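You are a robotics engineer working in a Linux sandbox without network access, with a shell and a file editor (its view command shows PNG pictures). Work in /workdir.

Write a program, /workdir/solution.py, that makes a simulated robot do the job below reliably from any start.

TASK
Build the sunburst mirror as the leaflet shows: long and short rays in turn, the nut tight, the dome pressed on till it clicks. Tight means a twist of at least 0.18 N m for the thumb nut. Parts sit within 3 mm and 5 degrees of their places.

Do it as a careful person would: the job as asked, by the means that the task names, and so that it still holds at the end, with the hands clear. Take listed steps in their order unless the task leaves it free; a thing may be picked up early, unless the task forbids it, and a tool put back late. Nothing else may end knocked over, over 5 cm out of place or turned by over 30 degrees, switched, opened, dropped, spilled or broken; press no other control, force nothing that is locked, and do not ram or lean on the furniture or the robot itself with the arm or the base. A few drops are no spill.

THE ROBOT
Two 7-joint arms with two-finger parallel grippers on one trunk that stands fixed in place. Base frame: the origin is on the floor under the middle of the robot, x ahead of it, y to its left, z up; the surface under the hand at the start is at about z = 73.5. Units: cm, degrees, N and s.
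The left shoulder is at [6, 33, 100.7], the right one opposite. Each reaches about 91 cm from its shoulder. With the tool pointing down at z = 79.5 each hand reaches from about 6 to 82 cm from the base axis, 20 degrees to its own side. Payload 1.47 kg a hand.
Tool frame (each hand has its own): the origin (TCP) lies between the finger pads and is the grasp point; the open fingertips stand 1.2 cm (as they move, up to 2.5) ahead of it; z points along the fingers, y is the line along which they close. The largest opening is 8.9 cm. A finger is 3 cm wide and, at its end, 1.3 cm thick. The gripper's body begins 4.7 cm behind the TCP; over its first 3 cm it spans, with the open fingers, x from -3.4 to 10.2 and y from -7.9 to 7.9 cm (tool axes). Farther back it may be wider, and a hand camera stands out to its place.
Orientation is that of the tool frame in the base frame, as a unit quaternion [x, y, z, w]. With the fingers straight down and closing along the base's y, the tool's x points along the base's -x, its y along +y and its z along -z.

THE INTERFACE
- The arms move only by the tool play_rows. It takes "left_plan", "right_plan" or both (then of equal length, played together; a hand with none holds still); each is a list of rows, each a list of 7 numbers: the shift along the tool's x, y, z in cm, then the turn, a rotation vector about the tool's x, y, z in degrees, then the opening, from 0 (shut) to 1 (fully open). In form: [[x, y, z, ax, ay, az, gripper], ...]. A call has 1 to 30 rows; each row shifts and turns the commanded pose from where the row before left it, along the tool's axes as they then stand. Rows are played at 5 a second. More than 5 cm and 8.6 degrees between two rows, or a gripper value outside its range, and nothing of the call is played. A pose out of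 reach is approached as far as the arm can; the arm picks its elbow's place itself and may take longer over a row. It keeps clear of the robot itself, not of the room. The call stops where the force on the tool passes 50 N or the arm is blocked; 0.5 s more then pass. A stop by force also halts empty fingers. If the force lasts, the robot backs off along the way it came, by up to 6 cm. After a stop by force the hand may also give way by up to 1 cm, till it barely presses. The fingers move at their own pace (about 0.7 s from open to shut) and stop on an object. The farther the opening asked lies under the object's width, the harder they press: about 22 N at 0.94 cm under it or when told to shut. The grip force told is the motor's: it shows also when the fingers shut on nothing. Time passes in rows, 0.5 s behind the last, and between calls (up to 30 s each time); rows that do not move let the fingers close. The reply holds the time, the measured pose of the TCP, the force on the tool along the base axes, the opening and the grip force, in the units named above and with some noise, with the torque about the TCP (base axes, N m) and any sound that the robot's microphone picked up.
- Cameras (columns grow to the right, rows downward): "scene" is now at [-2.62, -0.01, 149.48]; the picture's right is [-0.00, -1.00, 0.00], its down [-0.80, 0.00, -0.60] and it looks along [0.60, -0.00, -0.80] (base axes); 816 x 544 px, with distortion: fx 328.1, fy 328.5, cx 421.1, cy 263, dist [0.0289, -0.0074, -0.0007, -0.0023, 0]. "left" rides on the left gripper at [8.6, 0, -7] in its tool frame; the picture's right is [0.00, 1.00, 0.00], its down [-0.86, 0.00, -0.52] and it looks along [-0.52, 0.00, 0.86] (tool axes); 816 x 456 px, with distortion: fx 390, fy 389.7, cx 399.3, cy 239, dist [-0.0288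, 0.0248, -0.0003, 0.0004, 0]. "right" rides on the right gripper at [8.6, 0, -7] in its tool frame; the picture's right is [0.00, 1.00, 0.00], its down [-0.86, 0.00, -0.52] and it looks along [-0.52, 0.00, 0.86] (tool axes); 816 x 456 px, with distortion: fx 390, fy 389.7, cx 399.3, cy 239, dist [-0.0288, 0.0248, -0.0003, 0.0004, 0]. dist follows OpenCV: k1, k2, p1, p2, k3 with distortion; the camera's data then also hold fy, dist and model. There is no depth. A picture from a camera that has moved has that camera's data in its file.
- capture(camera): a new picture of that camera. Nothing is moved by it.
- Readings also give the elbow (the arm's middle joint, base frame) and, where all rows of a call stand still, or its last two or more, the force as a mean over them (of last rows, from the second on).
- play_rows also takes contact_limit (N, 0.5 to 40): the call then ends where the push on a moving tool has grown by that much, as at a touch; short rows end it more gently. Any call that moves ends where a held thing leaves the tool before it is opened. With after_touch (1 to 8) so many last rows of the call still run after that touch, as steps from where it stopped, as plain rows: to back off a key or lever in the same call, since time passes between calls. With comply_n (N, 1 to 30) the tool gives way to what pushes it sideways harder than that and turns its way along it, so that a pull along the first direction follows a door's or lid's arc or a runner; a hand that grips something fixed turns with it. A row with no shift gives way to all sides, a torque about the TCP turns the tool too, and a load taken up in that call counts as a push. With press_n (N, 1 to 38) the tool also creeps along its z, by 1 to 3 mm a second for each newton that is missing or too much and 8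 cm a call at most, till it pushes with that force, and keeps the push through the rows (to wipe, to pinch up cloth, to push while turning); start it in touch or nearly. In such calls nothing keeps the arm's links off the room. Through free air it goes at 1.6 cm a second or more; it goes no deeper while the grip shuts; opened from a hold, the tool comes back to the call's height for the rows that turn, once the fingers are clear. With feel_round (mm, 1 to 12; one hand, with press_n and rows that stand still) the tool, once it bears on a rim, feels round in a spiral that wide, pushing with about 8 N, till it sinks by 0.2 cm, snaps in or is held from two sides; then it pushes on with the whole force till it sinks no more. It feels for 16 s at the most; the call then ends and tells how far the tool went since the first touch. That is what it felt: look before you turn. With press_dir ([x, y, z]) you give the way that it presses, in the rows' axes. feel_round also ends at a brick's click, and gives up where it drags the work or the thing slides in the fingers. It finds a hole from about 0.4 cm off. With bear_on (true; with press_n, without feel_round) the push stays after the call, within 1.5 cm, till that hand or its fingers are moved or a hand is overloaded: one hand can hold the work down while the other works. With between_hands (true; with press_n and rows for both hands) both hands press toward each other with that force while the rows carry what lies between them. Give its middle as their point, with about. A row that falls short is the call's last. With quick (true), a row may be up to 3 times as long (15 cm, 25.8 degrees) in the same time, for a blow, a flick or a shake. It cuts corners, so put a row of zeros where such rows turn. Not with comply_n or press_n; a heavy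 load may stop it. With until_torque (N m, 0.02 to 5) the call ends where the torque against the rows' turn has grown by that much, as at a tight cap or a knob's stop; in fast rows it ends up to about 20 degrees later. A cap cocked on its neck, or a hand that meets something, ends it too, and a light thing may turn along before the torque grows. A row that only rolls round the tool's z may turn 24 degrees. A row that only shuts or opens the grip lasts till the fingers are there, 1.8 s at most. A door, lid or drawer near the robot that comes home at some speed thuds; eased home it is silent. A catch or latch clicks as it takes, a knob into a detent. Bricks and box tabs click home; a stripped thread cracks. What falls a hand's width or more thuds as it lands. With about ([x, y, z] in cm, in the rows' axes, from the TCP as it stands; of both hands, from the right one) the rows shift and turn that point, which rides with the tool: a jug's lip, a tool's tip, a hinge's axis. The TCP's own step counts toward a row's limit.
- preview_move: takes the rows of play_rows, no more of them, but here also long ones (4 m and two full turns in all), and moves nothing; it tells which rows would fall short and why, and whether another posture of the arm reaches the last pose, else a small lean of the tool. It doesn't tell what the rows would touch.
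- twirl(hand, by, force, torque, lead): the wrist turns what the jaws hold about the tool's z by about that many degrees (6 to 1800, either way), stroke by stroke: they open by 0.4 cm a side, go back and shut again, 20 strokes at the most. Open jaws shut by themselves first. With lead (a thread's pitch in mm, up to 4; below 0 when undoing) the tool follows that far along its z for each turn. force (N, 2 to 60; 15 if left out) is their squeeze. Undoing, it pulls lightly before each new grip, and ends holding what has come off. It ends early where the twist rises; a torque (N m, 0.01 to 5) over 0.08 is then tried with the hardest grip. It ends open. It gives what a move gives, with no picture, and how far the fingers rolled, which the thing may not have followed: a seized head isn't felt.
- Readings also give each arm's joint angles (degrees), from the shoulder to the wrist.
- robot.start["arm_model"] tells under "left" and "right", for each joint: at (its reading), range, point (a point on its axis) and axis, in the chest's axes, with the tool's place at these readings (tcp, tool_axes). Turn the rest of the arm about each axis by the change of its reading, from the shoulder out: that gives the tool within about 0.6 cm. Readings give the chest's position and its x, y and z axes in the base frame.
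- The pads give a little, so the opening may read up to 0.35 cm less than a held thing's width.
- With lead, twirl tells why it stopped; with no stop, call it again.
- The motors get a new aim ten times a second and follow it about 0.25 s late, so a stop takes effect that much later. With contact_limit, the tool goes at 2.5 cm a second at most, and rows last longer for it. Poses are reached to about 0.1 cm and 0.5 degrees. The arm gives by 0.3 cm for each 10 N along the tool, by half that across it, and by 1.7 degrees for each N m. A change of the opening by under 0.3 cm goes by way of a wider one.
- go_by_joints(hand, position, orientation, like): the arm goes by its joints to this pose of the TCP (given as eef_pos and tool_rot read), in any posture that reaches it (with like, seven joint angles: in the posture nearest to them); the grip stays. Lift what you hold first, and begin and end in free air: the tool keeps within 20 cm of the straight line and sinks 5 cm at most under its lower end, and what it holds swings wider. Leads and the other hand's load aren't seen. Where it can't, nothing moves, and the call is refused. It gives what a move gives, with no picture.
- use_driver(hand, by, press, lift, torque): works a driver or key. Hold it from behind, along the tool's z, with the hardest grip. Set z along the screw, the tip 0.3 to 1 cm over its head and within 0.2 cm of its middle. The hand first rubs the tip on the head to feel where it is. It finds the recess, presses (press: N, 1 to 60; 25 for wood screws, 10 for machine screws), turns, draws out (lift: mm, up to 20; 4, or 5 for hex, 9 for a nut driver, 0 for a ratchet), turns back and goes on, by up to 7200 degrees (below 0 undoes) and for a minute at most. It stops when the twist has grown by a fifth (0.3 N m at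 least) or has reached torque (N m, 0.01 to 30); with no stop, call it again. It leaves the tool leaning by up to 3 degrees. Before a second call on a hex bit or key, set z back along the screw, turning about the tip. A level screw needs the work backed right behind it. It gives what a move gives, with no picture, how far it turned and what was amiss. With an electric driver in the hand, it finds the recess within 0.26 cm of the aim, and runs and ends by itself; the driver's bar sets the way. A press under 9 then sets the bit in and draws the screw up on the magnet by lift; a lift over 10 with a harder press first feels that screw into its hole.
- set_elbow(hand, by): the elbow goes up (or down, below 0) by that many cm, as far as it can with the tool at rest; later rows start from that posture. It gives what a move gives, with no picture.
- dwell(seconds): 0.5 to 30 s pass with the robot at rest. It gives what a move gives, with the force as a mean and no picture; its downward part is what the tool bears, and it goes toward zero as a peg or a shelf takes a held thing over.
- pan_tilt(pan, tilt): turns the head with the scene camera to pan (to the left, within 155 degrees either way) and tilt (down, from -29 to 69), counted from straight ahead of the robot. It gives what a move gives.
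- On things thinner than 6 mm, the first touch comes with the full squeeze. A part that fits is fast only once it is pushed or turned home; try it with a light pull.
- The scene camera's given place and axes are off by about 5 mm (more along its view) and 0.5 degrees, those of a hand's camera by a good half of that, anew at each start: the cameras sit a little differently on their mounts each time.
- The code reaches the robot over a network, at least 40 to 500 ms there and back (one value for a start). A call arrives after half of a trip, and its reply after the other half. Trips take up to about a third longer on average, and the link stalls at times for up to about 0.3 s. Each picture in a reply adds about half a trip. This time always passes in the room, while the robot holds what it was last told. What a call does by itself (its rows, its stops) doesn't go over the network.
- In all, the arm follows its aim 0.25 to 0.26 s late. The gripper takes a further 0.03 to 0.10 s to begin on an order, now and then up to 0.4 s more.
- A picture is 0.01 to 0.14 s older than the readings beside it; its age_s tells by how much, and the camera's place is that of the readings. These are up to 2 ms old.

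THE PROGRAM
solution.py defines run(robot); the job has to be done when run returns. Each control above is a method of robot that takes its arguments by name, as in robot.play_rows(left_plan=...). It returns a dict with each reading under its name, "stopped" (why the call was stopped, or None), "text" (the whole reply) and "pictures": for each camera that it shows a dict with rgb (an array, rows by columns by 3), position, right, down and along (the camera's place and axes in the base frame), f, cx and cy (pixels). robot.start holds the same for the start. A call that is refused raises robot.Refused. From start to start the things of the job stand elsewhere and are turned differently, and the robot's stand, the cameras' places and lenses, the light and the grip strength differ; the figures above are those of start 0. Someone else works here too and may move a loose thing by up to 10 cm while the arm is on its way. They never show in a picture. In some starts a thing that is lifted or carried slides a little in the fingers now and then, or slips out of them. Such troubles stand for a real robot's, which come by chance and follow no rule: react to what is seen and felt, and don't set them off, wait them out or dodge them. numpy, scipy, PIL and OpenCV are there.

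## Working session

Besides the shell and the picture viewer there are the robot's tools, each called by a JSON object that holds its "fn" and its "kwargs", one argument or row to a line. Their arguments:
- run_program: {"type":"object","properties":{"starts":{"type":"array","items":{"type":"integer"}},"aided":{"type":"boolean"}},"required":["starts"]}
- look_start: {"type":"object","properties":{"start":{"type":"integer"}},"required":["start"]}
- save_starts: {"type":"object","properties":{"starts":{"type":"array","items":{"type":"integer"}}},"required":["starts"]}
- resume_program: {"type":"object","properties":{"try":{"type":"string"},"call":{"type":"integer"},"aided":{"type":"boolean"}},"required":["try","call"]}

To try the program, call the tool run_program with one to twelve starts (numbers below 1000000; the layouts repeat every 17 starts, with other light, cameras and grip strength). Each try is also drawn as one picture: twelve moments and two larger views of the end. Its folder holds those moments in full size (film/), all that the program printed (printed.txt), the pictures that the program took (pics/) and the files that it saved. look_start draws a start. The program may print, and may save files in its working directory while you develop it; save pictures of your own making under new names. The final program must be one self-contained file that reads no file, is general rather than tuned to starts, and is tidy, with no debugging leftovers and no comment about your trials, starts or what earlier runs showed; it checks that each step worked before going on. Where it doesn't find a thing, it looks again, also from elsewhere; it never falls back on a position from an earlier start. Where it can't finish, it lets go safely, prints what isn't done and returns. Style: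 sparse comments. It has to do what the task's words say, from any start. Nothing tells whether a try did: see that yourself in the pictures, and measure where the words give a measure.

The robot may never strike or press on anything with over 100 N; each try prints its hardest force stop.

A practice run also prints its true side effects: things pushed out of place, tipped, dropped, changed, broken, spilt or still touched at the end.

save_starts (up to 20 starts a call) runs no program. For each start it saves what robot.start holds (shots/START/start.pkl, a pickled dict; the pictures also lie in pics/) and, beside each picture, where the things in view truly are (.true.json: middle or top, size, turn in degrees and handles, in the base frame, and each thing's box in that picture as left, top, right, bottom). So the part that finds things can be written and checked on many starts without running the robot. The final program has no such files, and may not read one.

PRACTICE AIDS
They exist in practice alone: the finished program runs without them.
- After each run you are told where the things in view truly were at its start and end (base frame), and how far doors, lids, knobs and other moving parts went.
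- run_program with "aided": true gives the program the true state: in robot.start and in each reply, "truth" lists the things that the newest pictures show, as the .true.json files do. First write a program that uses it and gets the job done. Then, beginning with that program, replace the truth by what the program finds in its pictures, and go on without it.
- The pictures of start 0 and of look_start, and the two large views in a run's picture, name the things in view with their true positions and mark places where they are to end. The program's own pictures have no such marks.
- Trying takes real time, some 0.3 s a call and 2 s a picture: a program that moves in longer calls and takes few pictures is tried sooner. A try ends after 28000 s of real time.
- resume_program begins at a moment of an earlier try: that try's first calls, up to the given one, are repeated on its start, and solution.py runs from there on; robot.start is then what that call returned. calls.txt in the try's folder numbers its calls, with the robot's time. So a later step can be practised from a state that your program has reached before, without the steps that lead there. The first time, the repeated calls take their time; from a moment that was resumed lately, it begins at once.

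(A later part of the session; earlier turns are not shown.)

{"fn": "run_program", "kwargs": {
  "starts": [0,2,3,4,5,6,7,8,9,10,13,16],
  "aided": true
}}

```text
start 0: the program ran to its end; ended at 1093 s after 536 calls; force stops 0; side effects: none; picture: runs/024_start0/film.png
truly, at the start (base frame, cm): slotted mirror hub middle [55.0, 2.2, 74.9], turned -81.0 degrees; long gold ray middle [59.9, 13.8, 74.2], turned 8.0 degrees; short silver ray middle [43.7, -17.4, 74.2], turned -112.0 degrees; long gold ray middle [47.8, 22.3, 74.2], turned 136.0 degrees; short silver ray middle [43.8, -36.8, 74.2], turned 32.0 degrees; long gold ray middle [46.8, 32.3, 74.2], turned -11.0 degrees; short silver ray middle [36.2, -27.4, 74.2], turned 90.0 degrees; long gold ray middle [56.2, 34.9, 74.2], turned -89.0 degrees; short silver ray middle [44.8, 0.7, 74.2], turned 69.0 degrees; long gold ray middle [69.7, 6.4, 74.2], turned 170.0 degrees; short silver ray middle [38.4, 2.8, 74.2], turned -68.0 degrees; long gold ray middle [76.0, 22.9, 74.2], turned -171.0 degrees; short silver ray middle [52.1, -31.9, 74.2], turned -98.0 degrees; round mirror bezel middle [70.4, 40.8, 74.2], turned -119.0 degrees; thumb nut middle [49.3, -8.6, 74.1], turned 120.0 degrees; mirror dome middle [53.0, -20.8, 74.6], turned 110.0 degrees
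truly, at the end (base frame, cm): slotted mirror hub middle [49.7, 5.8, 74.9], turned -80.0 degrees; long gold ray middle [59.9, 13.8, 74.2], turned 8.0 degrees; short silver ray middle [43.7, -17.4, 74.2], turned -112.0 degrees; long gold ray middle [47.2, 12.1, 75.4], turned 111.0 degrees; short silver ray middle [43.8, -36.8, 74.2], turned 32.0 degrees; long gold ray middle [46.8, 32.3, 74.2], turned -11.0 degrees; short silver ray middle [36.2, -27.4, 74.2], turned 90.0 degrees; long gold ray middle [56.2, 34.9, 74.2], turned -89.0 degrees; short silver ray middle [39.3, -15.3, 74.2], turned -92.0 degrees; long gold ray middle [62.9, 24.2, 74.2], turned 111.0 degrees; short silver ray middle [38.4, 2.8, 74.2], turned -68.0 degrees; long gold ray middle [76.0, 22.9, 74.2], turned -171.0 degrees; short silver ray middle [52.1, -31.9, 74.2], turned -98.0 degrees; round mirror bezel middle [70.4, 40.8, 74.2], turned -119.0 degrees; thumb nut middle [49.3, -8.6, 74.1], turned 120.0 degrees; mirror dome middle [53.0, -20.8, 74.6], turned 110.0 degrees
the left arm was stopped in row 12 (left hand): the held thing left the tool; the commanded pose is now the measured one
the short is not where it was
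Not done: long ray, long ray, long ray, long ray, long ray, long ray, short ray, short ray, short ray, short ray, short ray, short ray, bezel, nut, dome, tightening the nut, the dome's click

start 2: the program ran to its end; ended at 1458 s after 637 calls; force stops 0; side effects: none; picture: runs/024_start2/film.png
truly, at the start (base frame, cm): slotted mirror hub middle [50.1, 0.9, 74.9], turned 168.0 degrees; long gold ray middle [34.4, -3.4, 74.2], turned -134.0 degrees; short silver ray middle [66.3, -3.2, 74.2], turned -14.0 degrees; long gold ray middle [37.5, 39.7, 74.2], turned 75.0 degrees; short silver ray middle [62.1, -14.4, 74.2], turned -86.0 degrees; long gold ray middle [41.6, 23.1, 74.2], turned -91.0 degrees; short silver ray middle [32.5, -40.6, 74.2], turned -152.0 degrees; long gold ray middle [70.3, 4.9, 74.2], turned -22.0 degrees; short silver ray middle [54.3, -17.1, 74.2], turned 106.0 degrees; long gold ray middle [66.3, 15.4, 74.2], turned -32.0 degrees; short silver ray middle [46.2, -27.5, 74.2], turned -162.0 degrees; long gold ray middle [37.1, 8.2, 74.2], turned 52.0 degrees; short silver ray middle [61.8, -28.5, 74.2], turned -63.0 degrees; round mirror bezel middle [53.0, 34.2, 74.2], turned -12.0 degrees; thumb nut middle [46.3, -44.5, 74.1], turned -173.0 degrees; mirror dome middle [42.7, -18.5, 74.6], turned 147.0 degrees
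truly, at the end (base frame, cm): slotted mirror hub middle [50.1, 1.0, 74.9], turned 168.0 degrees; long gold ray middle [41.9, -1.6, 74.2], turned -162.0 degrees; short silver ray middle [56.9, -0.5, 74.2], turned -13.0 degrees; long gold ray middle [56.4, -4.8, 74.2], turned -42.0 degrees; short silver ray middle [52.2, -5.7, 74.2], turned -72.0 degrees; long gold ray middle [48.2, -7.4, 74.2], turned -102.0 degrees; short silver ray middle [48.0, 7.6, 74.2], turned 107.0 degrees; long gold ray middle [58.2, 3.5, 74.2], turned 16.0 degrees; short silver ray middle [43.3, 2.5, 74.2], turned 168.0 degrees; long gold ray middle [52.0, 9.3, 74.2], turned 76.0 degrees; short silver ray middle [45.4, -4.2, 74.2], turned -132.0 degrees; long gold ray middle [43.8, 6.7, 74.2], turned 137.0 degrees; short silver ray middle [54.8, 6.1, 74.2], turned 47.0 degrees; round mirror bezel middle [50.1, 1.1, 75.6], turned -48.0 degrees; thumb nut middle [50.6, 0.8, 76.6], turned 142.0 degrees; mirror dome middle [42.7, -18.5, 74.6], turned 147.0 degrees
the fingers missed the short
the nut is not on the stud
not found: nut
not found: nut
not found: nut
not found: nut
not found: nut
Not done: nut, dome, tightening the nut, the dome's click

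start 3: the program ran to its end; ended at 1719 s after 739 calls; force stops 0; side effects: none; picture: runs/024_start3/film.png
truly, at the start (base frame, cm): slotted mirror hub middle [66.3, 16.1, 74.9], turned 87.0 degrees; long gold ray middle [51.5, 1.1, 74.2], turned 22.0 degrees; short silver ray middle [69.6, -11.5, 74.2], turned -123.0 degrees; long gold ray middle [79.6, 28.3, 74.2], turned 34.0 degrees; short silver ray middle [49.7, 14.6, 74.2], turned -117.0 degrees; long gold ray middle [47.1, 39.0, 74.2], turned 110.0 degrees; short silver ray middle [48.3, -22.3, 74.2], turned -173.0 degrees; long gold ray middle [66.9, 31.5, 74.2], turned 167.0 degrees; short silver ray middle [49.7, -15.4, 74.2], turned -42.0 degrees; long gold ray middle [80.0, 43.8, 74.2], turned -160.0 degrees; short silver ray middle [68.1, 1.8, 74.2], turned 127.0 degrees; long gold ray middle [50.2, 28.7, 74.2], turned -23.0 degrees; short silver ray middle [60.9, -14.9, 74.2], turned -147.0 degrees; round mirror bezel middle [60.8, 53.1, 74.2], turned 143.0 degrees; thumb nut middle [50.0, -7.7, 74.1], turned 134.0 degrees; mirror dome middle [66.2, -27.7, 74.6], turned -160.0 degrees
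truly, at the end (base frame, cm): slotted mirror hub middle [53.9, 2.7, 74.9], turned 87.0 degrees; long gold ray middle [58.4, 9.9, 74.2], turned 58.0 degrees; short silver ray middle [60.0, 5.9, 74.2], turned 28.0 degrees; long gold ray middle [57.8, -4.9, 74.2], turned -63.0 degrees; short silver ray middle [48.0, 6.5, 74.2], turned 148.0 degrees; long gold ray middle [45.3, 3.0, 74.2], turned 179.0 degrees; short silver ray middle [47.7, -0.5, 74.2], turned -152.0 degrees; long gold ray middle [49.9, 10.3, 74.2], turned 118.0 degrees; short silver ray middle [59.7, -1.1, 74.2], turned -33.0 degrees; long gold ray middle [62.4, 2.3, 74.2], turned -2.0 degrees; short silver ray middle [54.2, 9.6, 74.2], turned 88.0 degrees; long gold ray middle [49.3, -4.5, 74.2], turned -122.0 degrees; short silver ray middle [53.5, -4.3, 74.2], turned -92.0 degrees; round mirror bezel middle [53.8, 2.7, 75.6], turned 96.0 degrees; mirror dome middle [53.9, 2.7, 76.6], turned -124.0 degrees; silver mirror tile middle [47.8, -48.1, 74.2], turned 86.0 degrees
the fingers missed the short
the left arm was out of reach
the right arm was out of reach
the right arm was out of reach
the right arm was out of reach

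start 4: the program ran to its end; ended at 2170 s after 838 calls; force stops 0; side effects: none; picture: runs/024_start4/film.png
truly, at the start (base frame, cm): slotted mirror hub middle [65.8, 11.2, 74.9], turned -87.0 degrees; long gold ray middle [76.8, 29.2, 74.2], turned -74.0 degrees; short silver ray middle [78.4, 15.9, 74.2], turned -99.0 degrees; long gold ray middle [68.8, 26.4, 74.2], turned 103.0 degrees; short silver ray middle [54.1, -2.0, 74.2], turned 95.0 degrees; long gold ray middle [64.9, 36.8, 74.2], turned 159.0 degrees; short silver ray middle [72.9, 0.2, 74.2], turned -158.0 degrees; long gold ray middle [53.9, 22.1, 74.2], turned 80.0 degrees; short silver ray middle [73.6, -14.5, 74.2], turned -85.0 degrees; long gold ray middle [62.7, 55.7, 74.2], turned 30.0 degrees; short silver ray middle [59.6, -4.5, 74.2], turned 58.0 degrees; long gold ray middle [50.4, 41.6, 74.2], turned 122.0 degrees; short silver ray middle [61.3, -20.0, 74.2], turned 16.0 degrees; round mirror bezel middle [77.2, 49.9, 74.2], turned -69.0 degrees; thumb nut middle [51.4, -16.1, 74.1], turned 22.0 degrees; mirror dome middle [69.9, -23.8, 74.6], turned -173.0 degrees
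truly, at the end (base frame, cm): slotted mirror hub middle [57.0, 0.2, 74.9], turned -86.0 degrees; long gold ray middle [65.6, 0.8, 74.2], turned 5.0 degrees; short silver ray middle [62.7, 4.0, 74.2], turned 34.0 degrees; long gold ray middle [48.5, -0.5, 74.2], turned -175.0 degrees; short silver ray middle [51.3, -3.8, 74.2], turned -144.0 degrees; long gold ray middle [53.3, -7.6, 74.2], turned -116.0 degrees; short silver ray middle [50.8, 3.2, 74.2], turned 154.0 degrees; long gold ray middle [52.2, 7.2, 74.2], turned 125.0 degrees; short silver ray middle [56.5, 7.1, 74.2], turned 94.0 degrees; long gold ray middle [61.9, -6.9, 74.2], turned -55.0 degrees; short silver ray middle [63.3, -2.9, 74.2], turned -26.0 degrees; long gold ray middle [60.7, 7.9, 74.2], turned 65.0 degrees; short silver ray middle [57.6, -6.8, 74.2], turned -86.0 degrees; round mirror bezel middle [56.9, 0.1, 75.6], turned -119.0 degrees; thumb nut middle [57.6, -0.4, 76.6], turned -100.0 degrees; mirror dome middle [69.9, -23.8, 74.6], turned -173.0 degrees
the left arm was stopped in row 15 (left hand): the held thing left the tool; the commanded pose is now the measured one
not found: bezel
the nut is not on the stud
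not found: nut
not found: nut
not found: nut
not found: nut
not found: nut
Not done: nut, dome, tightening the nut, the dome's click

start 5: the program ran to its end; ended at 1333 s after 624 calls; force stops 0; side effects: none; picture: runs/024_start5/film.png
truly, at the start (base frame, cm): slotted mirror hub middle [55.7, 5.2, 74.9], turned 84.0 degrees; long gold ray middle [38.4, -20.4, 74.2], turned -86.0 degrees; short silver ray middle [45.8, -4.6, 74.2], turned 88.0 degrees; long gold ray middle [32.1, 7.7, 74.2], turned 150.0 degrees; short silver ray middle [40.2, -35.3, 74.2], turned 24.0 degrees; long gold ray middle [38.7, 26.7, 74.2], turned 1.0 degrees; short silver ray middle [30.6, -25.8, 74.2], turned 88.0 degrees; long gold ray middle [49.2, 14.4, 74.2], turned -3.0 degrees; short silver ray middle [36.7, -6.8, 74.2], turned 90.0 degrees; long gold ray middle [52.7, 30.2, 74.2], turned -4.0 degrees; short silver ray middle [53.6, -16.9, 74.2], turned -49.0 degrees; long gold ray middle [51.2, 22.0, 74.2], turned 178.0 degrees; short silver ray middle [66.8, -47.7, 74.2], turned 166.0 degrees; round mirror bezel middle [34.1, 37.9, 74.2], turned 124.0 degrees; thumb nut middle [35.3, -47.9, 74.1], turned -118.0 degrees; mirror dome middle [50.9, -27.7, 74.6], turned -136.0 degrees
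truly, at the end (base frame, cm): slotted mirror hub middle [47.5, 6.5, 74.9], turned 80.0 degrees; long gold ray middle [42.0, -0.1, 74.2], turned -129.0 degrees; short silver ray middle [41.0, 4.1, 74.2], turned -160.0 degrees; long gold ray middle [39.1, 7.9, 74.2], turned 172.0 degrees; short silver ray middle [48.7, 13.3, 74.2], turned 80.0 degrees; long gold ray middle [56.0, 5.0, 74.2], turned -10.0 degrees; short silver ray middle [42.2, 11.0, 74.2], turned 141.0 degrees; long gold ray middle [53.0, 13.0, 74.2], turned 50.0 degrees; short silver ray middle [46.3, -0.3, 74.2], turned -100.0 degrees; long gold ray middle [50.4, -1.5, 74.2], turned -70.0 degrees; short silver ray middle [54.0, 8.9, 74.2], turned 20.0 degrees; long gold ray middle [44.6, 14.5, 74.2], turned 110.0 degrees; short silver ray middle [52.9, 2.0, 74.2], turned -40.0 degrees; round mirror bezel middle [47.5, 6.5, 75.6], turned 73.0 degrees; mirror dome middle [47.5, 6.5, 76.6], turned -92.0 degrees; black mirror tile middle [32.8, -54.8, 74.2], turned 80.0 degrees
no room for the fingers round the hub

start 6: the program ran to its end; ended at 1369 s after 644 calls; force stops 0; side effects: none; picture: runs/024_start6/film.png
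truly, at the start (base frame, cm): slotted mirror hub middle [61.9, -1.7, 74.9], turned -83.0 degrees; long gold ray middle [48.2, 11.4, 74.2], turned 65.0 degrees; short silver ray middle [49.4, -11.3, 74.2], turned -90.0 degrees; long gold ray middle [53.9, 22.9, 74.2], turned -3.0 degrees; short silver ray middle [58.9, -17.2, 74.2], turned 53.0 degrees; long gold ray middle [50.5, 27.2, 74.2], turned 0.0 degrees; short silver ray middle [57.2, -35.5, 74.2], turned -128.0 degrees; long gold ray middle [73.6, 13.1, 74.2], turned 170.0 degrees; short silver ray middle [68.3, -19.0, 74.2], turned 11.0 degrees; long gold ray middle [66.1, 7.6, 74.2], turned 5.0 degrees; short silver ray middle [56.1, -25.7, 74.2], turned 5.0 degrees; long gold ray middle [67.5, 33.6, 74.2], turned 15.0 degrees; short silver ray middle [69.3, -44.7, 74.2], turned 110.0 degrees; round mirror bezel middle [52.8, 37.6, 74.2], turned 120.0 degrees; thumb nut middle [61.1, -53.1, 74.1], turned -75.0 degrees; mirror dome middle [46.7, -27.1, 74.6], turned -115.0 degrees
truly, at the end (base frame, cm): slotted mirror hub middle [55.5, -0.7, 74.9], turned -85.0 degrees; long gold ray middle [50.6, 6.3, 74.2], turned 126.0 degrees; short silver ray middle [49.2, 2.2, 74.2], turned 156.0 degrees; long gold ray middle [64.0, 0.0, 74.2], turned 5.0 degrees; short silver ray middle [56.1, -7.6, 74.2], turned -85.0 degrees; long gold ray middle [47.0, -1.5, 74.2], turned -173.0 degrees; short silver ray middle [49.8, -4.7, 74.2], turned -145.0 degrees; long gold ray middle [51.9, -8.4, 74.2], turned -115.0 degrees; short silver ray middle [61.2, 3.3, 74.2], turned 34.0 degrees; long gold ray middle [59.1, 7.0, 74.2], turned 65.0 degrees; short silver ray middle [61.8, -3.6, 74.2], turned -25.0 degrees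; long gold ray middle [60.4, -7.7, 74.2], turned -55.0 degrees; short silver ray middle [54.9, 6.2, 74.2], turned 96.0 degrees; round mirror bezel middle [55.5, -0.7, 75.6], turned 88.0 degrees; mirror dome middle [55.5, -0.7, 76.6], turned -99.0 degrees; black mirror tile middle [47.8, -54.8, 74.2], turned 80.0 degrees
the fingers missed the long
the right arm was stopped in row 21 (right hand): the held thing left the tool; the commanded pose is now the measured one

start 7: the program ran to its end; ended at 1447 s after 691 calls; force stops 0; side effects: none; picture: runs/024_start7/film.png
truly, at the start (base frame, cm): slotted mirror hub middle [44.4, 19.3, 74.9], turned 94.0 degrees; long gold ray middle [52.8, 60.9, 74.2], turned -169.0 degrees; short silver ray middle [56.4, 20.6, 74.2], turned -53.0 degrees; long gold ray middle [35.3, 34.1, 74.2], turned 18.0 degrees; short silver ray middle [37.5, -22.0, 74.2], turned -118.0 degrees; long gold ray middle [32.1, 23.7, 74.2], turned 74.0 degrees; short silver ray middle [30.1, -17.5, 74.2], turned 74.0 degrees; long gold ray middle [55.6, 32.3, 74.2], turned -125.0 degrees; short silver ray middle [42.3, 0.3, 74.2], turned -171.0 degrees; long gold ray middle [53.2, 44.7, 74.2], turned 7.0 degrees; short silver ray middle [37.9, 6.5, 74.2], turned -2.0 degrees; long gold ray middle [51.3, 50.9, 74.2], turned 173.0 degrees; short silver ray middle [55.4, -10.3, 74.2], turned 112.0 degrees; round mirror bezel middle [35.5, 53.6, 74.2], turned 103.0 degrees; thumb nut middle [50.6, -25.9, 74.1], turned -155.0 degrees; mirror dome middle [55.1, 5.5, 74.6], turned 111.0 degrees
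truly, at the end (base frame, cm): slotted mirror hub middle [42.4, 15.9, 74.9], turned 88.0 degrees; long gold ray middle [49.7, 11.5, 74.2], turned -31.0 degrees; short silver ray middle [39.1, 22.0, 74.2], turned 120.0 degrees; long gold ray middle [49.8, 20.1, 74.2], turned 30.0 degrees; short silver ray middle [49.3, 15.8, 74.2], turned -1.0 degrees; long gold ray middle [35.0, 20.3, 74.2], turned 150.0 degrees; short silver ray middle [38.8, 10.0, 74.2], turned -121.0 degrees; long gold ray middle [42.5, 24.5, 74.2], turned 90.0 degrees; short silver ray middle [35.4, 16.1, 74.2], turned 180.0 degrees; long gold ray middle [42.1, 7.4, 74.2], turned -91.0 degrees; short silver ray middle [45.7, 9.8, 74.2], turned -62.0 degrees; long gold ray middle [34.9, 11.8, 74.2], turned -151.0 degrees; short silver ray middle [46.0, 21.9, 74.2], turned 59.0 degrees; round mirror bezel middle [42.4, 15.9, 75.6], turned 43.0 degrees; mirror dome middle [42.4, 15.9, 76.6], turned -96.0 degrees; silver mirror tile middle [32.8, -43.1, 74.2], turned 86.0 degrees
the long has been moved

start 8: the program ran to its end; ended at 1274 s after 560 calls; force stops 0; side effects: none; picture: runs/024_start8/film.png
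truly, at the start (base frame, cm): slotted mirror hub middle [44.0, 3.0, 74.9], turned -90.0 degrees; long gold ray middle [42.3, 17.0, 74.2], turned -67.0 degrees; short silver ray middle [39.2, -8.9, 74.2], turned -3.0 degrees; long gold ray middle [37.7, 43.8, 74.2], turned -63.0 degrees; short silver ray middle [34.5, -41.2, 74.2], turned 45.0 degrees; long gold ray middle [34.8, 26.8, 74.2], turned 170.0 degrees; short silver ray middle [44.9, -34.5, 74.2], turned -10.0 degrees; long gold ray middle [57.0, 19.6, 74.2], turned -176.0 degrees; short silver ray middle [55.5, -37.6, 74.2], turned -15.0 degrees; long gold ray middle [31.9, 9.8, 74.2], turned 140.0 degrees; short silver ray middle [48.2, -13.8, 74.2], turned 9.0 degrees; long gold ray middle [57.1, -5.6, 74.2], turned 89.0 degrees; short silver ray middle [38.1, -25.5, 74.2], turned 12.0 degrees; round mirror bezel middle [60.1, 31.0, 74.2], turned 14.0 degrees; thumb nut middle [33.4, -15.2, 74.1], turned 115.0 degrees; mirror dome middle [47.7, -23.7, 74.6], turned -14.0 degrees
truly, at the end (base frame, cm): slotted mirror hub middle [44.0, 2.7, 74.9], turned -84.0 degrees; long gold ray middle [50.9, 7.7, 74.2], turned 36.0 degrees; short silver ray middle [37.0, 2.0, 74.2], turned -174.0 degrees; long gold ray middle [44.8, -5.8, 74.2], turned -84.0 degrees; short silver ray middle [50.9, 3.4, 74.2], turned 6.0 degrees; long gold ray middle [37.1, -2.3, 74.2], turned -143.0 degrees; short silver ray middle [39.9, 8.4, 74.2], turned 126.0 degrees; long gold ray middle [43.0, 11.2, 74.2], turned 97.0 degrees; short silver ray middle [46.8, 9.0, 74.2], turned 66.0 degrees; long gold ray middle [36.1, 6.2, 74.2], turned 157.0 degrees; short silver ray middle [48.0, -3.0, 74.2], turned -54.0 degrees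; long gold ray middle [51.8, -0.8, 74.2], turned -24.0 degrees; short silver ray middle [41.1, -3.6, 74.2], turned -114.0 degrees; round mirror bezel middle [44.0, 2.7, 75.6], turned -19.0 degrees; thumb nut middle [44.0, 2.7, 75.9], turned -166.0 degrees; mirror dome middle [44.0, 2.7, 76.6], turned 14.0 degrees
the left arm was out of reach

start 9: the program ran to its end; ended at 1728 s after 732 calls; force stops 0; side effects: none; picture: runs/024_start9/film.png
truly, at the start (base frame, cm): slotted mirror hub middle [59.8, 19.4, 74.9], turned 8.0 degrees; long gold ray middle [50.6, 33.5, 74.2], turned -168.0 degrees; short silver ray middle [51.6, 8.6, 74.2], turned 159.0 degrees; long gold ray middle [53.0, 41.2, 74.2], turned -20.0 degrees; short silver ray middle [45.0, -8.2, 74.2], turned -27.0 degrees; long gold ray middle [66.9, 44.9, 74.2], turned 136.0 degrees; short silver ray middle [56.1, -25.1, 74.2], turned -79.0 degrees; long gold ray middle [71.4, 35.4, 74.2], turned 12.0 degrees; short silver ray middle [57.6, -13.9, 74.2], turned -179.0 degrees; long gold ray middle [84.3, 40.4, 74.2], turned -72.0 degrees; short silver ray middle [69.8, 8.4, 74.2], turned -74.0 degrees; long gold ray middle [78.9, 17.3, 74.2], turned -89.0 degrees; short silver ray middle [65.8, -20.2, 74.2], turned -157.0 degrees; round mirror bezel middle [57.9, 57.3, 74.2], turned 169.0 degrees; thumb nut middle [55.9, -8.9, 74.1], turned -69.0 degrees; mirror dome middle [54.7, -2.2, 74.6], turned 8.0 degrees
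truly, at the end (base frame, cm): slotted mirror hub middle [52.2, 3.3, 74.9], turned 12.0 degrees; long gold ray middle [50.3, 11.6, 74.2], turned 103.0 degrees; short silver ray middle [45.4, 1.8, 74.2], turned -167.0 degrees; long gold ray middle [58.5, 8.9, 74.2], turned 42.0 degrees; short silver ray middle [56.8, -1.9, 74.2], turned -48.0 degrees; long gold ray middle [44.0, 5.8, 74.2], turned 164.0 degrees; short silver ray middle [54.3, 9.8, 74.2], turned 72.0 degrees; long gold ray middle [60.3, 0.6, 74.2], turned -18.0 degrees; short silver ray middle [50.0, -3.3, 74.2], turned -108.0 degrees; long gold ray middle [45.9, -2.5, 74.2], turned -137.0 degrees; short silver ray middle [69.8, 8.4, 74.2], turned -74.0 degrees; long gold ray middle [53.9, -5.1, 74.2], turned -78.0 degrees; short silver ray middle [47.5, 8.4, 74.2], turned 133.0 degrees; round mirror bezel middle [52.2, 3.3, 75.6], turned 108.0 degrees; mirror dome middle [52.2, 3.3, 76.6], turned 84.0 degrees; silver mirror tile middle [47.8, -48.1, 74.2], turned 86.0 degrees
the fingers missed the hub
the hub is not in the fingers

start 10: the program ran to its end; ended at 1386 s after 627 calls; force stops 0; side effects: none; picture: runs/024_start10/film.png
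truly, at the start (base frame, cm): slotted mirror hub middle [55.2, 1.1, 74.9], turned 76.0 degrees; long gold ray middle [37.6, 7.7, 74.2], turned -107.0 degrees; short silver ray middle [44.3, -18.6, 74.2], turned -46.0 degrees; long gold ray middle [49.1, 22.8, 74.2], turned -5.0 degrees; short silver ray middle [36.7, -45.5, 74.2], turned 33.0 degrees; long gold ray middle [43.1, 27.2, 74.2], turned 2.0 degrees; short silver ray middle [38.9, -28.7, 74.2], turned -92.0 degrees; long gold ray middle [76.4, 11.3, 74.2], turned -89.0 degrees; short silver ray middle [58.1, -24.0, 74.2], turned 32.0 degrees; long gold ray middle [49.3, 13.4, 74.2], turned 3.0 degrees; short silver ray middle [54.4, -15.5, 74.2], turned 43.0 degrees; long gold ray middle [38.3, 37.4, 74.2], turned -122.0 degrees; short silver ray middle [55.3, -45.7, 74.2], turned -36.0 degrees; round mirror bezel middle [50.8, 37.8, 74.2], turned -29.0 degrees; thumb nut middle [62.9, -10.2, 74.1], turned -23.0 degrees; mirror dome middle [48.6, -35.4, 74.6], turned -156.0 degrees
truly, at the end (base frame, cm): slotted mirror hub middle [52.9, 1.6, 74.9], turned 74.0 degrees; long gold ray middle [46.9, 7.6, 74.2], turned 136.0 degrees; short silver ray middle [48.0, -3.3, 74.2], turned -135.0 degrees; long gold ray middle [44.7, -0.7, 74.2], turned -164.0 degrees; short silver ray middle [36.7, -45.5, 74.2], turned 33.0 degrees; long gold ray middle [50.6, -6.7, 74.2], turned -105.0 degrees; short silver ray middle [51.2, 8.2, 74.2], turned 105.0 degrees; long gold ray middle [58.9, -4.6, 74.2], turned -46.0 degrees; short silver ray middle [54.6, -5.2, 74.2], turned -76.0 degrees; long gold ray middle [55.2, 9.8, 74.2], turned 75.0 degrees; short silver ray middle [46.2, 3.4, 74.2], turned 166.0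 degrees; long gold ray middle [61.2, 3.6, 74.2], turned 14.0 degrees; short silver ray middle [59.6, -0.3, 74.2], turned -16.0 degrees; round mirror bezel middle [52.9, 1.6, 75.6], turned -66.0 degrees; mirror dome middle [52.9, 1.6, 76.6], turned -120.0 degrees; black mirror tile middle [37.8, -54.8, 74.2], turned 80.0 degrees
the fingers missed the nut
the left arm was out of reach
the left arm was out of reach

start 13: the program ran to its end; ended at 1580 s after 723 calls; force stops 0; side effects: none; picture: runs/024_start13/film.png
truly, at the start (base frame, cm): slotted mirror hub middle [58.1, 3.8, 74.9], turned 127.0 degrees; long gold ray middle [49.9, 21.8, 74.2], turned 129.0 degrees; short silver ray middle [50.8, -26.1, 74.2], turned -57.0 degrees; long gold ray middle [44.3, 34.5, 74.2], turned -170.0 degrees; short silver ray middle [44.9, 9.4, 74.2], turned 97.0 degrees; long gold ray middle [50.0, 43.1, 74.2], turned -173.0 degrees; short silver ray middle [43.0, -36.8, 74.2], turned 166.0 degrees; long gold ray middle [60.8, 20.9, 74.2], turned 129.0 degrees; short silver ray middle [59.7, -32.8, 74.2], turned 150.0 degrees; long gold ray middle [69.1, 31.2, 74.2], turned 29.0 degrees; short silver ray middle [62.5, -11.9, 74.2], turned 81.0 degrees; long gold ray middle [69.0, 11.5, 74.2], turned -96.0 degrees; short silver ray middle [49.9, -8.3, 74.2], turned 12.0 degrees; round mirror bezel middle [67.1, 48.6, 74.2], turned -71.0 degrees; thumb nut middle [41.7, -20.0, 74.1], turned -3.0 degrees; mirror dome middle [56.8, -15.6, 74.6], turned -92.0 degrees
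truly, at the end (base frame, cm): slotted mirror hub middle [54.4, 2.1, 74.9], turned 133.0 degrees; long gold ray middle [52.4, 10.4, 74.2], turned 103.0 degrees; short silver ray middle [59.1, -3.0, 74.2], turned -47.0 degrees; long gold ray middle [46.2, 4.5, 74.2], turned 165.0 degrees; short silver ray middle [49.6, 7.1, 74.2], turned 134.0 degrees; long gold ray middle [56.3, -6.3, 74.2], turned -77.0 degrees; short silver ray middle [56.4, 8.7, 74.2], turned 73.0 degrees; long gold ray middle [48.1, -3.8, 74.2], turned -136.0 degrees; short silver ray middle [61.1, 3.6, 74.2], turned 13.0 degrees; long gold ray middle [62.5, -0.5, 74.2], turned -17.0 degrees; short silver ray middle [47.6, 0.5, 74.2], turned -167.0 degrees; long gold ray middle [60.6, 7.8, 74.2], turned 43.0 degrees; short silver ray middle [52.3, -4.6, 74.2], turned -106.0 degrees; round mirror bezel middle [54.3, 2.1, 75.6], turned -112.0 degrees; mirror dome middle [54.4, 2.1, 76.6], turned 22.0 degrees; black mirror tile middle [42.8, -44.8, 74.2], turned 80.0 degrees

start 16: the program ran to its end; ended at 1645 s after 685 calls; force stops 0; side effects: none; picture: runs/024_start16/film.png
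truly, at the start (base frame, cm): slotted mirror hub middle [51.9, 9.5, 74.9], turned -6.0 degrees; long gold ray middle [48.4, 26.1, 74.2], turned -168.0 degrees; short silver ray middle [57.8, -12.1, 74.2], turned 150.0 degrees; long gold ray middle [62.6, 27.6, 74.2], turned -5.0 degrees; short silver ray middle [66.9, -7.4, 74.2], turned -75.0 degrees; long gold ray middle [41.4, 11.7, 74.2], turned 86.0 degrees; short silver ray middle [41.9, -1.8, 74.2], turned 105.0 degrees; long gold ray middle [67.2, 13.4, 74.2], turned 49.0 degrees; short silver ray middle [48.0, -39.6, 74.2], turned -94.0 degrees; long gold ray middle [69.7, 5.2, 74.2], turned 174.0 degrees; short silver ray middle [65.1, -34.3, 74.2], turned -65.0 degrees; long gold ray middle [53.5, 38.9, 74.2], turned -135.0 degrees; short silver ray middle [55.9, -23.0, 74.2], turned -179.0 degrees; round mirror bezel middle [68.7, 42.1, 74.2], turned -5.0 degrees; thumb nut middle [48.8, -3.2, 74.1], turned -141.0 degrees; mirror dome middle [48.8, -29.4, 74.6], turned -66.0 degrees
truly, at the end (base frame, cm): slotted mirror hub middle [49.6, 7.7, 74.9], turned -10.0 degrees; long gold ray middle [41.6, 4.7, 74.2], turned -158.0 degrees; short silver ray middle [42.7, 8.9, 74.2], turned 172.0 degrees; long gold ray middle [57.6, 10.5, 74.2], turned 20.0 degrees; short silver ray middle [56.4, 6.4, 74.2], turned -11.0 degrees; long gold ray middle [43.0, 13.1, 74.2], turned 142.0 degrees; short silver ray middle [45.1, 2.4, 74.2], turned -129.0 degrees; long gold ray middle [56.1, 2.1, 74.2], turned -40.0 degrees; short silver ray middle [47.2, 14.2, 74.2], turned 110.0 degrees; long gold ray middle [48.1, -0.7, 74.2], turned -100.0 degrees; short silver ray middle [54.0, 12.9, 74.2], turned 49.0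 degrees; long gold ray middle [51.1, 16.1, 74.2], turned 80.0 degrees; short silver ray middle [51.9, 1.1, 74.2], turned -70.0 degrees; round mirror bezel middle [49.5, 7.7, 75.6], turned -54.0 degrees; mirror dome middle [49.6, 7.7, 76.6], turned -22.0 degrees; black mirror tile middle [42.8, -49.8, 74.2], turned 80.0 degrees
the fingers missed the long
the short is not where it was
the long is not where it was
the long is not where it was
```

```bash
cd /workdir; for s in 9 10; do echo == $s; grep -E "insert|TROUBLE|survey|touch|seat|SLID|drag" runs/024_start$s/log.txt | cut -c1-200 | tail -n +1 | awk '{printf "%s\n",$0}' | grep -v -E "touch -?0\.0|seat.*s(0\.[6-9]|1\.)" ; done
```

```text
== 9
  32 survey [('dome', 1.46), ('bezel', 1.45)] 16
  88 TROUBLE the fingers missed the hub 204.80 left [59.4, 19.6, 77.6] o2.8 hub[58.2,25.3,74.9]9.0
 124 survey [('long', 1.46), ('dome', 1.43)] 16
 134 TROUBLE the hub is not in the fingers 325.30 left [51.5, 3.4, 82.6] o0.0 hub[52.0,3.5,74.9]9.0
 170 insert 3 [-0.05, -0.03, 0.0] | true [0.04, -0.05] z 74.2 yaw 99.0
 195 insert 1 [0.02, 0.0, -0.02] | true [0.09, 0.01] z 74.2 yaw 39.0
 217 insert 5 [-0.09, 0.07, -0.01] | true [0.03, -0.08] z 74.2 yaw 160.0
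 238 insert 11 [0.08, -0.01, 0.01] | true [0.17, -0.13] z 74.2 yaw -21.0
 295 survey [('dome', 1.46)] 12
 320 drag <long 84.18 40.49 -71.9 z0.00 s1.40> 40.00 2.50 2.50 [-12.91, -1.48]
 325 dragged [-12.68, -1.35, 0.13] 2.47 None | true [1.59, -1.59] z 74.2 yaw -68.0
 348 insert 7 [-0.12, -0.02, 0.03] | true [0.0, 0.08] z 74.2 yaw -140.0
 357 drag <long 78.82 17.46 -89.2 z0.00 s1.70> 25.00 2.50 2.50 [-8.3, 3.48]
 362 dragged [-8.26, 3.53, -0.17] 2.48 None | true [0.67, -2.52] z 74.2 yaw -85.0
 384 insert 9 [0.02, 0.0, 0.01] | true [0.04, -0.1] z 74.2 yaw -81.0
 413 insert 4 [-0.02, 0.06, 0.28] | true [-0.04, -0.08] z 74.3 yaw 129.0
 421 insert 4 [0.03, -0.03, 0.25] | true [0.05, -0.03] z 74.3 yaw 129.0
 460 insert 0 [-0.02, -0.01, 0.01] | true [-0.01, 0.06] z 74.2 yaw -110.0
 486 insert 10 [0.01, 0.05, 0.0] | true [-0.02, -0.06] z 74.2 yaw -171.0
 506 insert 2 [-0.08, 0.05, -0.01] | true [-0.05, 0.1] z 74.2 yaw -50.0
 528 insert 8 [0.1, -0.0, 0.01] | true [-0.05, 0.02] z 74.2 yaw 130.0
 552 insert 6 [-0.08, 0.04, 0.01] | true [-0.03, -0.06] z 74.2 yaw 70.0
== 10
  32 survey [] 16
  91 drag <long 37.31 8.16 -106.7 z0.00 s1.65> 25.00 0 0 [-0.85, 3.91]
  96 dragged [-0.79, 3.73, -0.02] 0.00 None | true [0.77, -1.95] z 74.2 yaw -107.0
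 131 insert 2 [0.03, 0.02, -0.01] | true [0.0, 0.08] z 74.2 yaw 76.0
 154 insert 4 [-0.01, -0.13, 0.08] | true [0.11, 0.07] z 74.3 yaw 136.0
 180 insert 6 [0.01, -0.04, -0.06] | true [0.03, 0.04] z 74.2 yaw -165.0
 202 insert 8 [-0.1, 0.01, 0.02] | true [0.0, 0.01] z 74.2 yaw -105.0
 229 insert 0 [-0.01, -0.1, 0.84] | true [0.12, -0.13] z 74.5 yaw 16.0
 240 insert 0 [-0.03, -0.0, 0.89] | true [0.04, -0.0] z 74.6 yaw 16.0
 259 TROUBLE the fingers missed the nut 549.00 right [62.9, -10.2, 76.2] o4.34 nut[61.1,-15.2,74.1]-23.0
 269 TROUBLE the left arm was out of reach 581.50 left [73.3, 18.6, 104.0] o3.98 
 272 TROUBLE the left arm was out of reach 585.50 left [72.7, 19.6, 103.7] o0.99 
 281 drag <long 76.32 11.49 -89.1 z0.00 s1.50> 15.00 2.50 2.50 [-7.34, 3.17]
 286 dragged [-7.45, 3.21, 0.02] 2.49 None | true [0.52, -2.14] z 74.2 yaw -88.0
 308 insert 10 [0.04, 0.01, 0.01] | true [0.12, -0.09] z 74.2 yaw -44.0
 330 insert 5 [0.01, 0.11, -0.04] | true [0.08, -0.19] z 74.2 yaw 166.0
 365 insert 1 [-0.09, 0.04, 0.0] | true [-0.02, 0.15] z 74.2 yaw -74.0
 389 insert 9 [-0.01, 0.06, 0.08] | true [0.08, -0.08] z 74.3 yaw 166.0
 413 insert 11 [-0.05, 0.04, 0.15] | true [-0.01, -0.03] z 74.3 yaw -134.0
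 439 insert 7 [0.11, 0.05, -0.01] | true [-0.04, 0.0] z 74.2 yaw 106.0
 459 insert 3 [0.04, 0.06, -0.01] | true [0.06, 0.05] z 74.2 yaw -14.0
```

```bash
cd /workdir && for s in 0 2 3 4 5 6 7 8 13 16; do echo == $s; grep -E "TROUBLE|SLID|drag|HEARD" runs/024_start$s/log.txt | grep -v "not found: nut" | cut -c1-330; done
```

```text
== 0
  86 drag <short 39.99 -15.22 -92.8 z0.00 s1.78> 15.00 0 0 [-1.4, -2.65]
  93 dragged [-1.48, -2.65, 0.02] 0.02 None | true [0.66, 1.05] z 74.2 yaw -92.0
 110 TROUBLE the left arm was stopped in row 12 (left hand): the held thing left the tool; the commanded pose is now the measured one 268.40 left [49.1, 8.3, 81.7] o0.02 hub[49.7,5.8,74.9]-80.0;long[47.2,12.1,75.4]111.0
 123 TROUBLE the short is not where it was 305.10 left [61.6, 6.4, 95.8] o3.99 long[47.2,12.1,75.4]111.0
== 2
 334 drag <short 62.43 -29.78 -63.3 z0.00 s1.82> 40.00 3.10 0 [-5.64, 2.05]
 341 dragged [-5.61, 1.99, -0.0] 1.73 None | true [0.03, -0.05] z 74.2 yaw -64.0
 359 TROUBLE the fingers missed the short 816.50 right [56.8, -27.7, 76.2] o3.06 
 456 TROUBLE the nut is not on the stud 1011.70 right [52.0, -0.6, 84.5] o4.35 hub[50.1,1.0,74.9]168.0;short[56.9,-0.5,74.2]-13.0;short[52.2,-5.7,74.2]-72.0;bezel[50.1,1.1,75.6]-48.0;nut[50.6,0.8,76.6]142.0
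== 3
 253 TROUBLE the fingers missed the short 600.70 left [67.2, 3.0, 76.3] o3.08 
 262 drag <long 80.09 43.86 -160.8 z0.00 s1.81> 15.00 3.50 0 [-10.0, 0.0]
 267 dragged [-10.09, -0.11, -0.06] 2.11 None | true [-0.07, -0.12] z 74.2 yaw -161.0
 319 drag <long 79.47 28.21 33.9 z0.00 s1.89> 15.00 3.50 0 [-8.0, 0.0]
 326 dragged [-8.13, 0.09, 0.07] 2.14 None | true [-0.08, 0.12] z 74.2 yaw 34.0
 478 TROUBLE the left arm was out of reach 1139.70 left [69.0, 12.8, 103.8] o4.01 
 511 TROUBLE the right arm was out of reach 1218.50 right [68.9, -12.6, 103.7] o4.02 short[69.6,-11.5,74.2]-123.0
 521 TROUBLE the right arm was out of reach 1250.40 right [68.9, -12.3, 103.8] o4.0 short[69.6,-11.5,74.2]-123.0
 531 TROUBLE the right arm was out of reach 1280.00 right [68.8, -12.3, 104.1] o3.98 short[69.6,-11.5,74.2]-123.0
 733 HEARD snap
== 4
  88 drag <short 71.21 -0.11 -157.9 z0.00 s1.79> 15.00 3.10 0 [-5.36, -4.5]
  93 dragged [-5.39, -4.58, -0.01] 1.70 None | true [0.23, 0.07] z 74.2 yaw -158.0
 229 TROUBLE the left arm was stopped in row 15 (left hand): the held thing left the tool; the commanded pose is now the measured one 586.60 left [59.8, 10.6, 81.8] o0.0 
 357 TROUBLE not found: bezel 883.70 right [30.0, -46.0, 104.0] o1.0 
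 565 drag <short 78.12 14.47 -99.1 z0.00 s1.81> 25.00 1.00 1.00 [-8.44, 3.11]
 572 dragged [-8.59, 3.25, 0.04] 1.01 None | true [0.55, -1.19] z 74.2 yaw -97.0
 603 drag <bezel 77.12 49.89 0.0 z0.00 s1.49> 15.00 5.30 7.10 [-8.0, 0.0]
 609 dragged [-7.97, 0.04, -0.08] 7.02 None | true [0.18, -0.09] z 74.2 yaw -70.0
 657 TROUBLE the nut is not on the stud 1674.00 right [58.7, -1.8, 84.5] o4.38 hub[57.0,0.2,74.9]-86.0;short[63.3,-2.9,74.2]-26.0;short[57.6,-6.8,74.2]-86.0;bezel[56.9,0.1,75.6]-119.0;nut[57.6,-0.4,76.6]-100.0
== 5
  57 TROUBLE no room for the fingers round the hub 128.20 left [53.8, 6.6, 87.7] o3.99 hub[55.7,5.2,74.9]84.0
 618 HEARD snap
== 6
 138 TROUBLE the fingers missed the long 302.40 left [73.7, 13.1, 76.1] o3.47 
 229 TROUBLE the right arm was stopped in row 21 (right hand): the held thing left the tool; the commanded pose is now the measured one 497.20 right [46.4, -15.1, 81.3] o0.0 short[48.0,-14.5,74.2]-174.0
 260 drag <long 78.96 19.42 -179.3 z0.00 s1.58> 15.00 3.50 0 [-8.46, 3.08]
 266 dragged [-8.37, 3.07, 0.02] 2.08 None | true [0.22, 0.0] z 74.2 yaw -179.0
 430 drag <short 69.66 -18.74 11.6 z0.00 s1.90> 25.00 3.10 0 [-4.7, 1.71]
 437 dragged [-4.74, 1.74, 0.2] 1.66 None | true [-0.17, 0.03] z 74.3 yaw 12.0
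 627 HEARD snap
== 7
  90 drag <short 57.28 19.39 -52.9 z0.00 s1.79> 40.00 3.10 0 [-5.64, 2.05]
  94 dragged [-5.53, 1.98, 0.06] 1.68 None | true [0.02, 0.02] z 74.2 yaw -53.0
 163 TROUBLE the long has been moved 353.60 left [34.3, 33.9, 83.2] o4.01 long[35.3,34.1,74.2]18.0
 685 HEARD snap
== 8
 345 drag <short 56.92 -38.01 -14.0 z0.00 s1.73> 25.00 3.10 0 [-5.64, -2.05]
 350 dragged [-5.58, -2.06, -0.05] 1.69 None | true [0.1, 0.02] z 74.2 yaw -14.0
 496 TROUBLE the left arm was out of reach 1136.40 right [44.0, 2.6, 83.0] o4.42 hub[43.9,2.7,74.9]-85.0;bezel[43.8,2.7,75.6]-19.0;nut[43.9,2.7,75.9]-141.0
 554 HEARD snap
== 13
  54 drag <long 68.95 11.62 -95.3 z0.00 s1.88> 40.00 0 0 [-6.37, -2.89]
  58 dragged [-6.49, -2.85, -1.21] 0.00 None | true [4.44, 2.09] z 74.2 yaw -95.0
  68 drag <long 66.87 11.00 -94.2 z0.00 s1.60> 15.00 3.50 0 [-3.06, -2.57]
  75 dragged [-3.2, -2.66, 0.03] 2.12 None | true [-0.1, -0.11] z 74.3 yaw -95.0
 704 HEARD snap
== 16
  39 TROUBLE the fingers missed the long 100.40 left [41.1, 11.5, 76.1] o3.5 
  66 drag <short 67.27 -9.02 -74.5 z0.00 s1.70> 40.00 0 0 [-7.75, 1.97]
  73 dragged [-7.53, 1.83, -1.39] 0.00 None | true [5.13, -0.93] z 74.2 yaw -76.0
  90 TROUBLE the short is not where it was 222.60 right [68.2, -2.5, 92.2] o4.01 short[64.3,-6.6,74.2]-76.0
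 105 TROUBLE the long is not where it was 267.60 left [45.6, 26.5, 95.2] o3.98 long[48.4,26.1,74.2]-168.0
 303 drag <long 69.72 5.31 174.5 z0.00 s1.58> 15.00 3.50 0 [-3.76, 1.37]
 310 dragged [-3.7, 1.35, 0.08] 2.14 None | true [0.16, 0.01] z 74.2 yaw 175.0
 339 TROUBLE the long is not where it was 821.40 right [32.7, -20.5, 92.3] o3.98 
 668 HEARD snap
```

```bash
cd /workdir && for s in 2 4; do echo == $s; grep -B9 -m1 "nut is not" runs/024_start$s/log.txt | cut -c1-200; done; echo; for s in 3 5 6 7 8 9 10 13 16; do grep -A3 -E "gauge <nut" runs/024_start$s/log.txt | grep -E "stud|stroke" | cut -c1-150;  grep "stacked <nut" runs/024_start$s/log.txt | cut -c1-150; done; for s in 0 4 6; do echo == $s; grep -B2 -m1 "held thing" runs/024_start$s/log.txt | cut -c1-200; done
```

```text
== 2
 433 stacked <bezel 50.10 1.09 17.3 z1.40 s0.63> [-0.01, 0.1] z 1.52 | true [0.0, 0.01] z 75.6 yaw -48.0
 438 sight <nut 46.23 -44.45 0.0 z0.00 s1.64> | true [0.07, -0.05] z 74.1 yaw -173.0
 444 grasp right <nut 46.23 -44.45 0.0 z0.00 s1.64> 165 4.40 2.95 [-0.04, 0.04, 0.09]
 448 gauge <nut 51.71 -0.68 152.7 z6.33 s0.79> [-0.0, -0.0] best 0.82 -0.00 | true [-0.11, 0.08] z 80.5 yaw -21.0
 448 sight <hub 50.10 1.05 17.3 z0.00 s1.79> | true [0.0, -0.05] z 74.9 yaw 168.0
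 451 stud [0.07, 0.08, 0.93] | true [-0.1, 0.15] z 76.9 yaw -21.0
 452 stroke None [50.08, 1.09, 78.92] 0.00 [-0.06, -0.01, 0.0] 4.35 | true [0.5, -0.25] z 76.6 yaw 142.0
 456 sight <hub 50.11 0.97 17.5 z0.00 s1.76> | true [-0.01, 0.03] z 74.9 yaw 168.0
 456 stacked <nut 50.25 0.75 17.5 z2.45 s0.34> [0.14, -0.22] z 3.44 | true [0.35, 0.05] z 76.6 yaw 142.0
 456 TROUBLE the nut is not on the stud 1011.70 right [52.0, -0.6, 84.5] o4.35 hub[50.1,1.0,74.9]168.0;short[56.9,-0.5,74.2]-13.0;short[52.2,-5.7,74.2]-72.0;bezel[50.1,1.1,75.6]-48.0;nut[50.6,0.8,76.6
== 4
 634 stacked <bezel 56.96 0.04 4.3 z1.40 s0.74> [-0.01, -0.0] z 1.47 | true [0.04, -0.04] z 75.6 yaw -119.0
 639 sight <nut 51.33 -16.15 0.0 z0.00 s1.68> | true [0.07, 0.05] z 74.1 yaw 22.0
 644 grasp right <nut 51.33 -16.15 0.0 z0.00 s1.68> 240 4.40 2.99 [-0.11, -0.0, -0.07]
 647 gauge <nut 58.53 -1.71 72.8 z6.57 s0.80> [0.03, 0.03] best 0.80 0.03 | true [-0.08, 0.11] z 80.7 yaw 94.0
 647 sight <hub 56.99 0.05 4.3 z0.00 s1.82> | true [0.01, -0.05] z 74.9 yaw -86.0
 652 stud [-0.01, 0.13, 0.93] | true [0.01, 0.15] z 76.9 yaw 94.0
 653 stroke None [57.05, 0.13, 78.8] 0.41 [-0.01, -0.01, 0.02] 4.38 | true [0.61, -0.45] z 76.6 yaw -100.0
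 657 sight <hub 56.98 0.13 4.3 z0.00 s1.79> | true [0.02, 0.07] z 74.9 yaw -86.0
 657 stacked <nut 57.23 0.22 4.3 z2.45 s0.30> [0.25, 0.09] z 1.79 | true [0.37, -0.62] z 76.6 yaw -100.0
 657 TROUBLE the nut is not on the stud 1674.00 right [58.7, -1.8, 84.5] o4.38 hub[57.0,0.2,74.9]-86.0;short[63.3,-2.9,74.2]-26.0;short[57.6,-6.8,74.2]-86.0;bezel[56.9,0.1,75.6]-119.0;nut[57.6,-0.4,76

 626 stud [-0.01, -0.0, 0.74] | true [-0.01, 0.03] z 76.7 yaw -31.0
 627 stroke None [53.73, 2.67, 78.6] 0.15 [0.01, 0.01, 0.0] 4.46 | true [0.09, 0.13] z 76.6 yaw 137.0
 631 stacked <nut 53.86 2.80 25.8 z2.45 s0.64> [0.06, -0.02] z 4.25 | true [-0.06, 0.1] z 76.6 yaw 137.0
 512 stud [-0.07, 0.05, 0.7] | true [-0.11, 0.06] z 76.7 yaw 56.0
 513 stroke None [47.81, 6.5, 78.73] -0.11 [-0.01, -0.04, -0.02] 4.40 | true [-0.01, 0.26] z 76.6 yaw -141.0
 517 stacked <nut 47.96 6.63 22.3 z2.45 s0.71> [0.05, 0.04] z 4.24 | true [-0.06, 0.07] z 76.6 yaw -141.0
 522 stud [-0.04, 0.06, 0.72] | true [-0.11, 0.06] z 76.7 yaw 73.0
 523 stroke None [54.96, -0.3, 78.62] 0.77 [0.03, -0.03, 0.0] 4.40 | true [-0.01, 0.16] z 76.6 yaw -120.0
 527 stacked <nut 55.02 -0.20 3.4 z2.45 s0.70> [0.04, -0.02] z 4.33 | true [-0.12, 0.1] z 76.6 yaw -120.0
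 570 stud [0.14, 0.05, 0.73] | true [0.12, 0.09] z 76.7 yaw -15.0
 571 stroke None [42.5, 15.83, 78.76] -0.11 [-0.04, 0.02, -0.03] 4.45 | true [0.12, 0.19] z 76.6 yaw 153.0
 575 stacked <nut 42.46 15.98 2.1 z2.45 s0.73> [0.03, 0.04] z 4.27 | true [-0.06, 0.02] z 76.6 yaw 153.0
 425 stud [-0.05, -0.03, 0.72] | true [-0.08, -0.05] z 76.7 yaw -133.0
 426 stroke None [43.78, 2.62, 78.66] -0.11 [-0.01, 0.01, 0.02] 4.40 | true [0.02, 0.05] z 76.6 yaw 39.0
 430 stacked <nut 43.93 2.67 0.5 z2.45 s0.96> [0.05, 0.04] z 2.23 | true [-0.03, 0.03] z 76.6 yaw 39.0
 602 stud [-0.04, 0.02, 0.74] | true [-0.1, 0.04] z 76.7 yaw 101.0
 603 stroke None [52.05, 3.48, 78.67] 0.21 [-0.07, 0.0, 0.02] 4.35 | true [-0.0, 0.14] z 76.6 yaw -96.0
 607 stacked <nut 52.22 3.41 -110.3 z2.45 s0.75> [-0.01, 0.01] z 2.35 | true [-0.02, 0.09] z 76.6 yaw -96.0
 504 stud [-0.01, -0.01, 0.94] | true [-0.11, 0.1] z 76.9 yaw 98.0
 505 stroke None [52.32, 1.28, 78.87] 0.47 [-0.01, 0.0, -0.01] 4.45 | true [0.09, 0.1] z 76.6 yaw -103.0
 509 stacked <nut 52.43 1.30 -103.4 z2.45 s1.00> [0.07, -0.01] z 2.14 | true [0.07, 0.0] z 76.6 yaw -103.0
 594 stud [0.07, -0.01, 0.94] | true [0.06, 0.06] z 76.9 yaw 119.0
 595 stroke None [54.02, 2.32, 78.94] -0.11 [0.0, -0.04, -0.01] 4.44 | true [0.16, 0.06] z 76.6 yaw -74.0
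 599 stacked <nut 54.18 2.34 5.6 z2.45 s0.62> [0.02, -0.07] z 3.24 | true [-0.08, 0.06] z 76.6 yaw -74.0
 564 stud [-0.02, 0.01, 0.72] | true [-0.01, 0.08] z 76.7 yaw 65.0
 565 stroke None [49.55, 7.06, 78.83] 0.11 [0.0, -0.01, 0.0] 4.46 | true [0.09, 0.18] z 76.6 yaw -127.0
 569 stacked <nut 49.62 7.29 22.7 z2.45 s0.68> [0.05, 0.04] z 3.33 | true [-0.02, 0.01] z 76.6 yaw -127.0
== 0
 102 sight <long 47.89 22.14 136.3 z0.00 s1.77> | true [-0.0, 0.07] z 74.2 yaw 136.0
 108 grasp left <long 47.89 22.14 136.3 z0.00 s1.77> 0 3.50 2.07 [-0.07, 0.06, 0.08]
 110 TROUBLE the left arm was stopped in row 12 (left hand): the held thing left the tool; the commanded pose is now the measured one 268.40 left [49.1, 8.3, 81.7] o0.02 hub[49.7,5.8,74.9]-80.0;long[4
== 4
 221 sight <long 65.06 36.66 159.1 z0.00 s1.71> | true [-0.04, 0.1] z 74.2 yaw 159.0
 227 grasp left <long 65.06 36.66 159.1 z0.00 s1.71> 0 3.50 2.12 [-0.11, -0.06, 0.08]
 229 TROUBLE the left arm was stopped in row 15 (left hand): the held thing left the tool; the commanded pose is now the measured one 586.60 left [59.8, 10.6, 81.8] o0.0 
== 6
 222 sight <short 49.37 -12.71 -90.4 z0.00 s1.59> | true [0.03, -0.02] z 74.2 yaw -90.0
 227 grasp right <short 49.37 -12.71 -90.4 z0.00 s1.59> 0 3.10 1.72 [0.15, 0.04, 0.04]
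 229 TROUBLE the right arm was stopped in row 21 (right hand): the held thing left the tool; the commanded pose is now the measured one 497.20 right [46.4, -15.1, 81.3] o0.0 short[48.0,-14.5,74.2]-174
```

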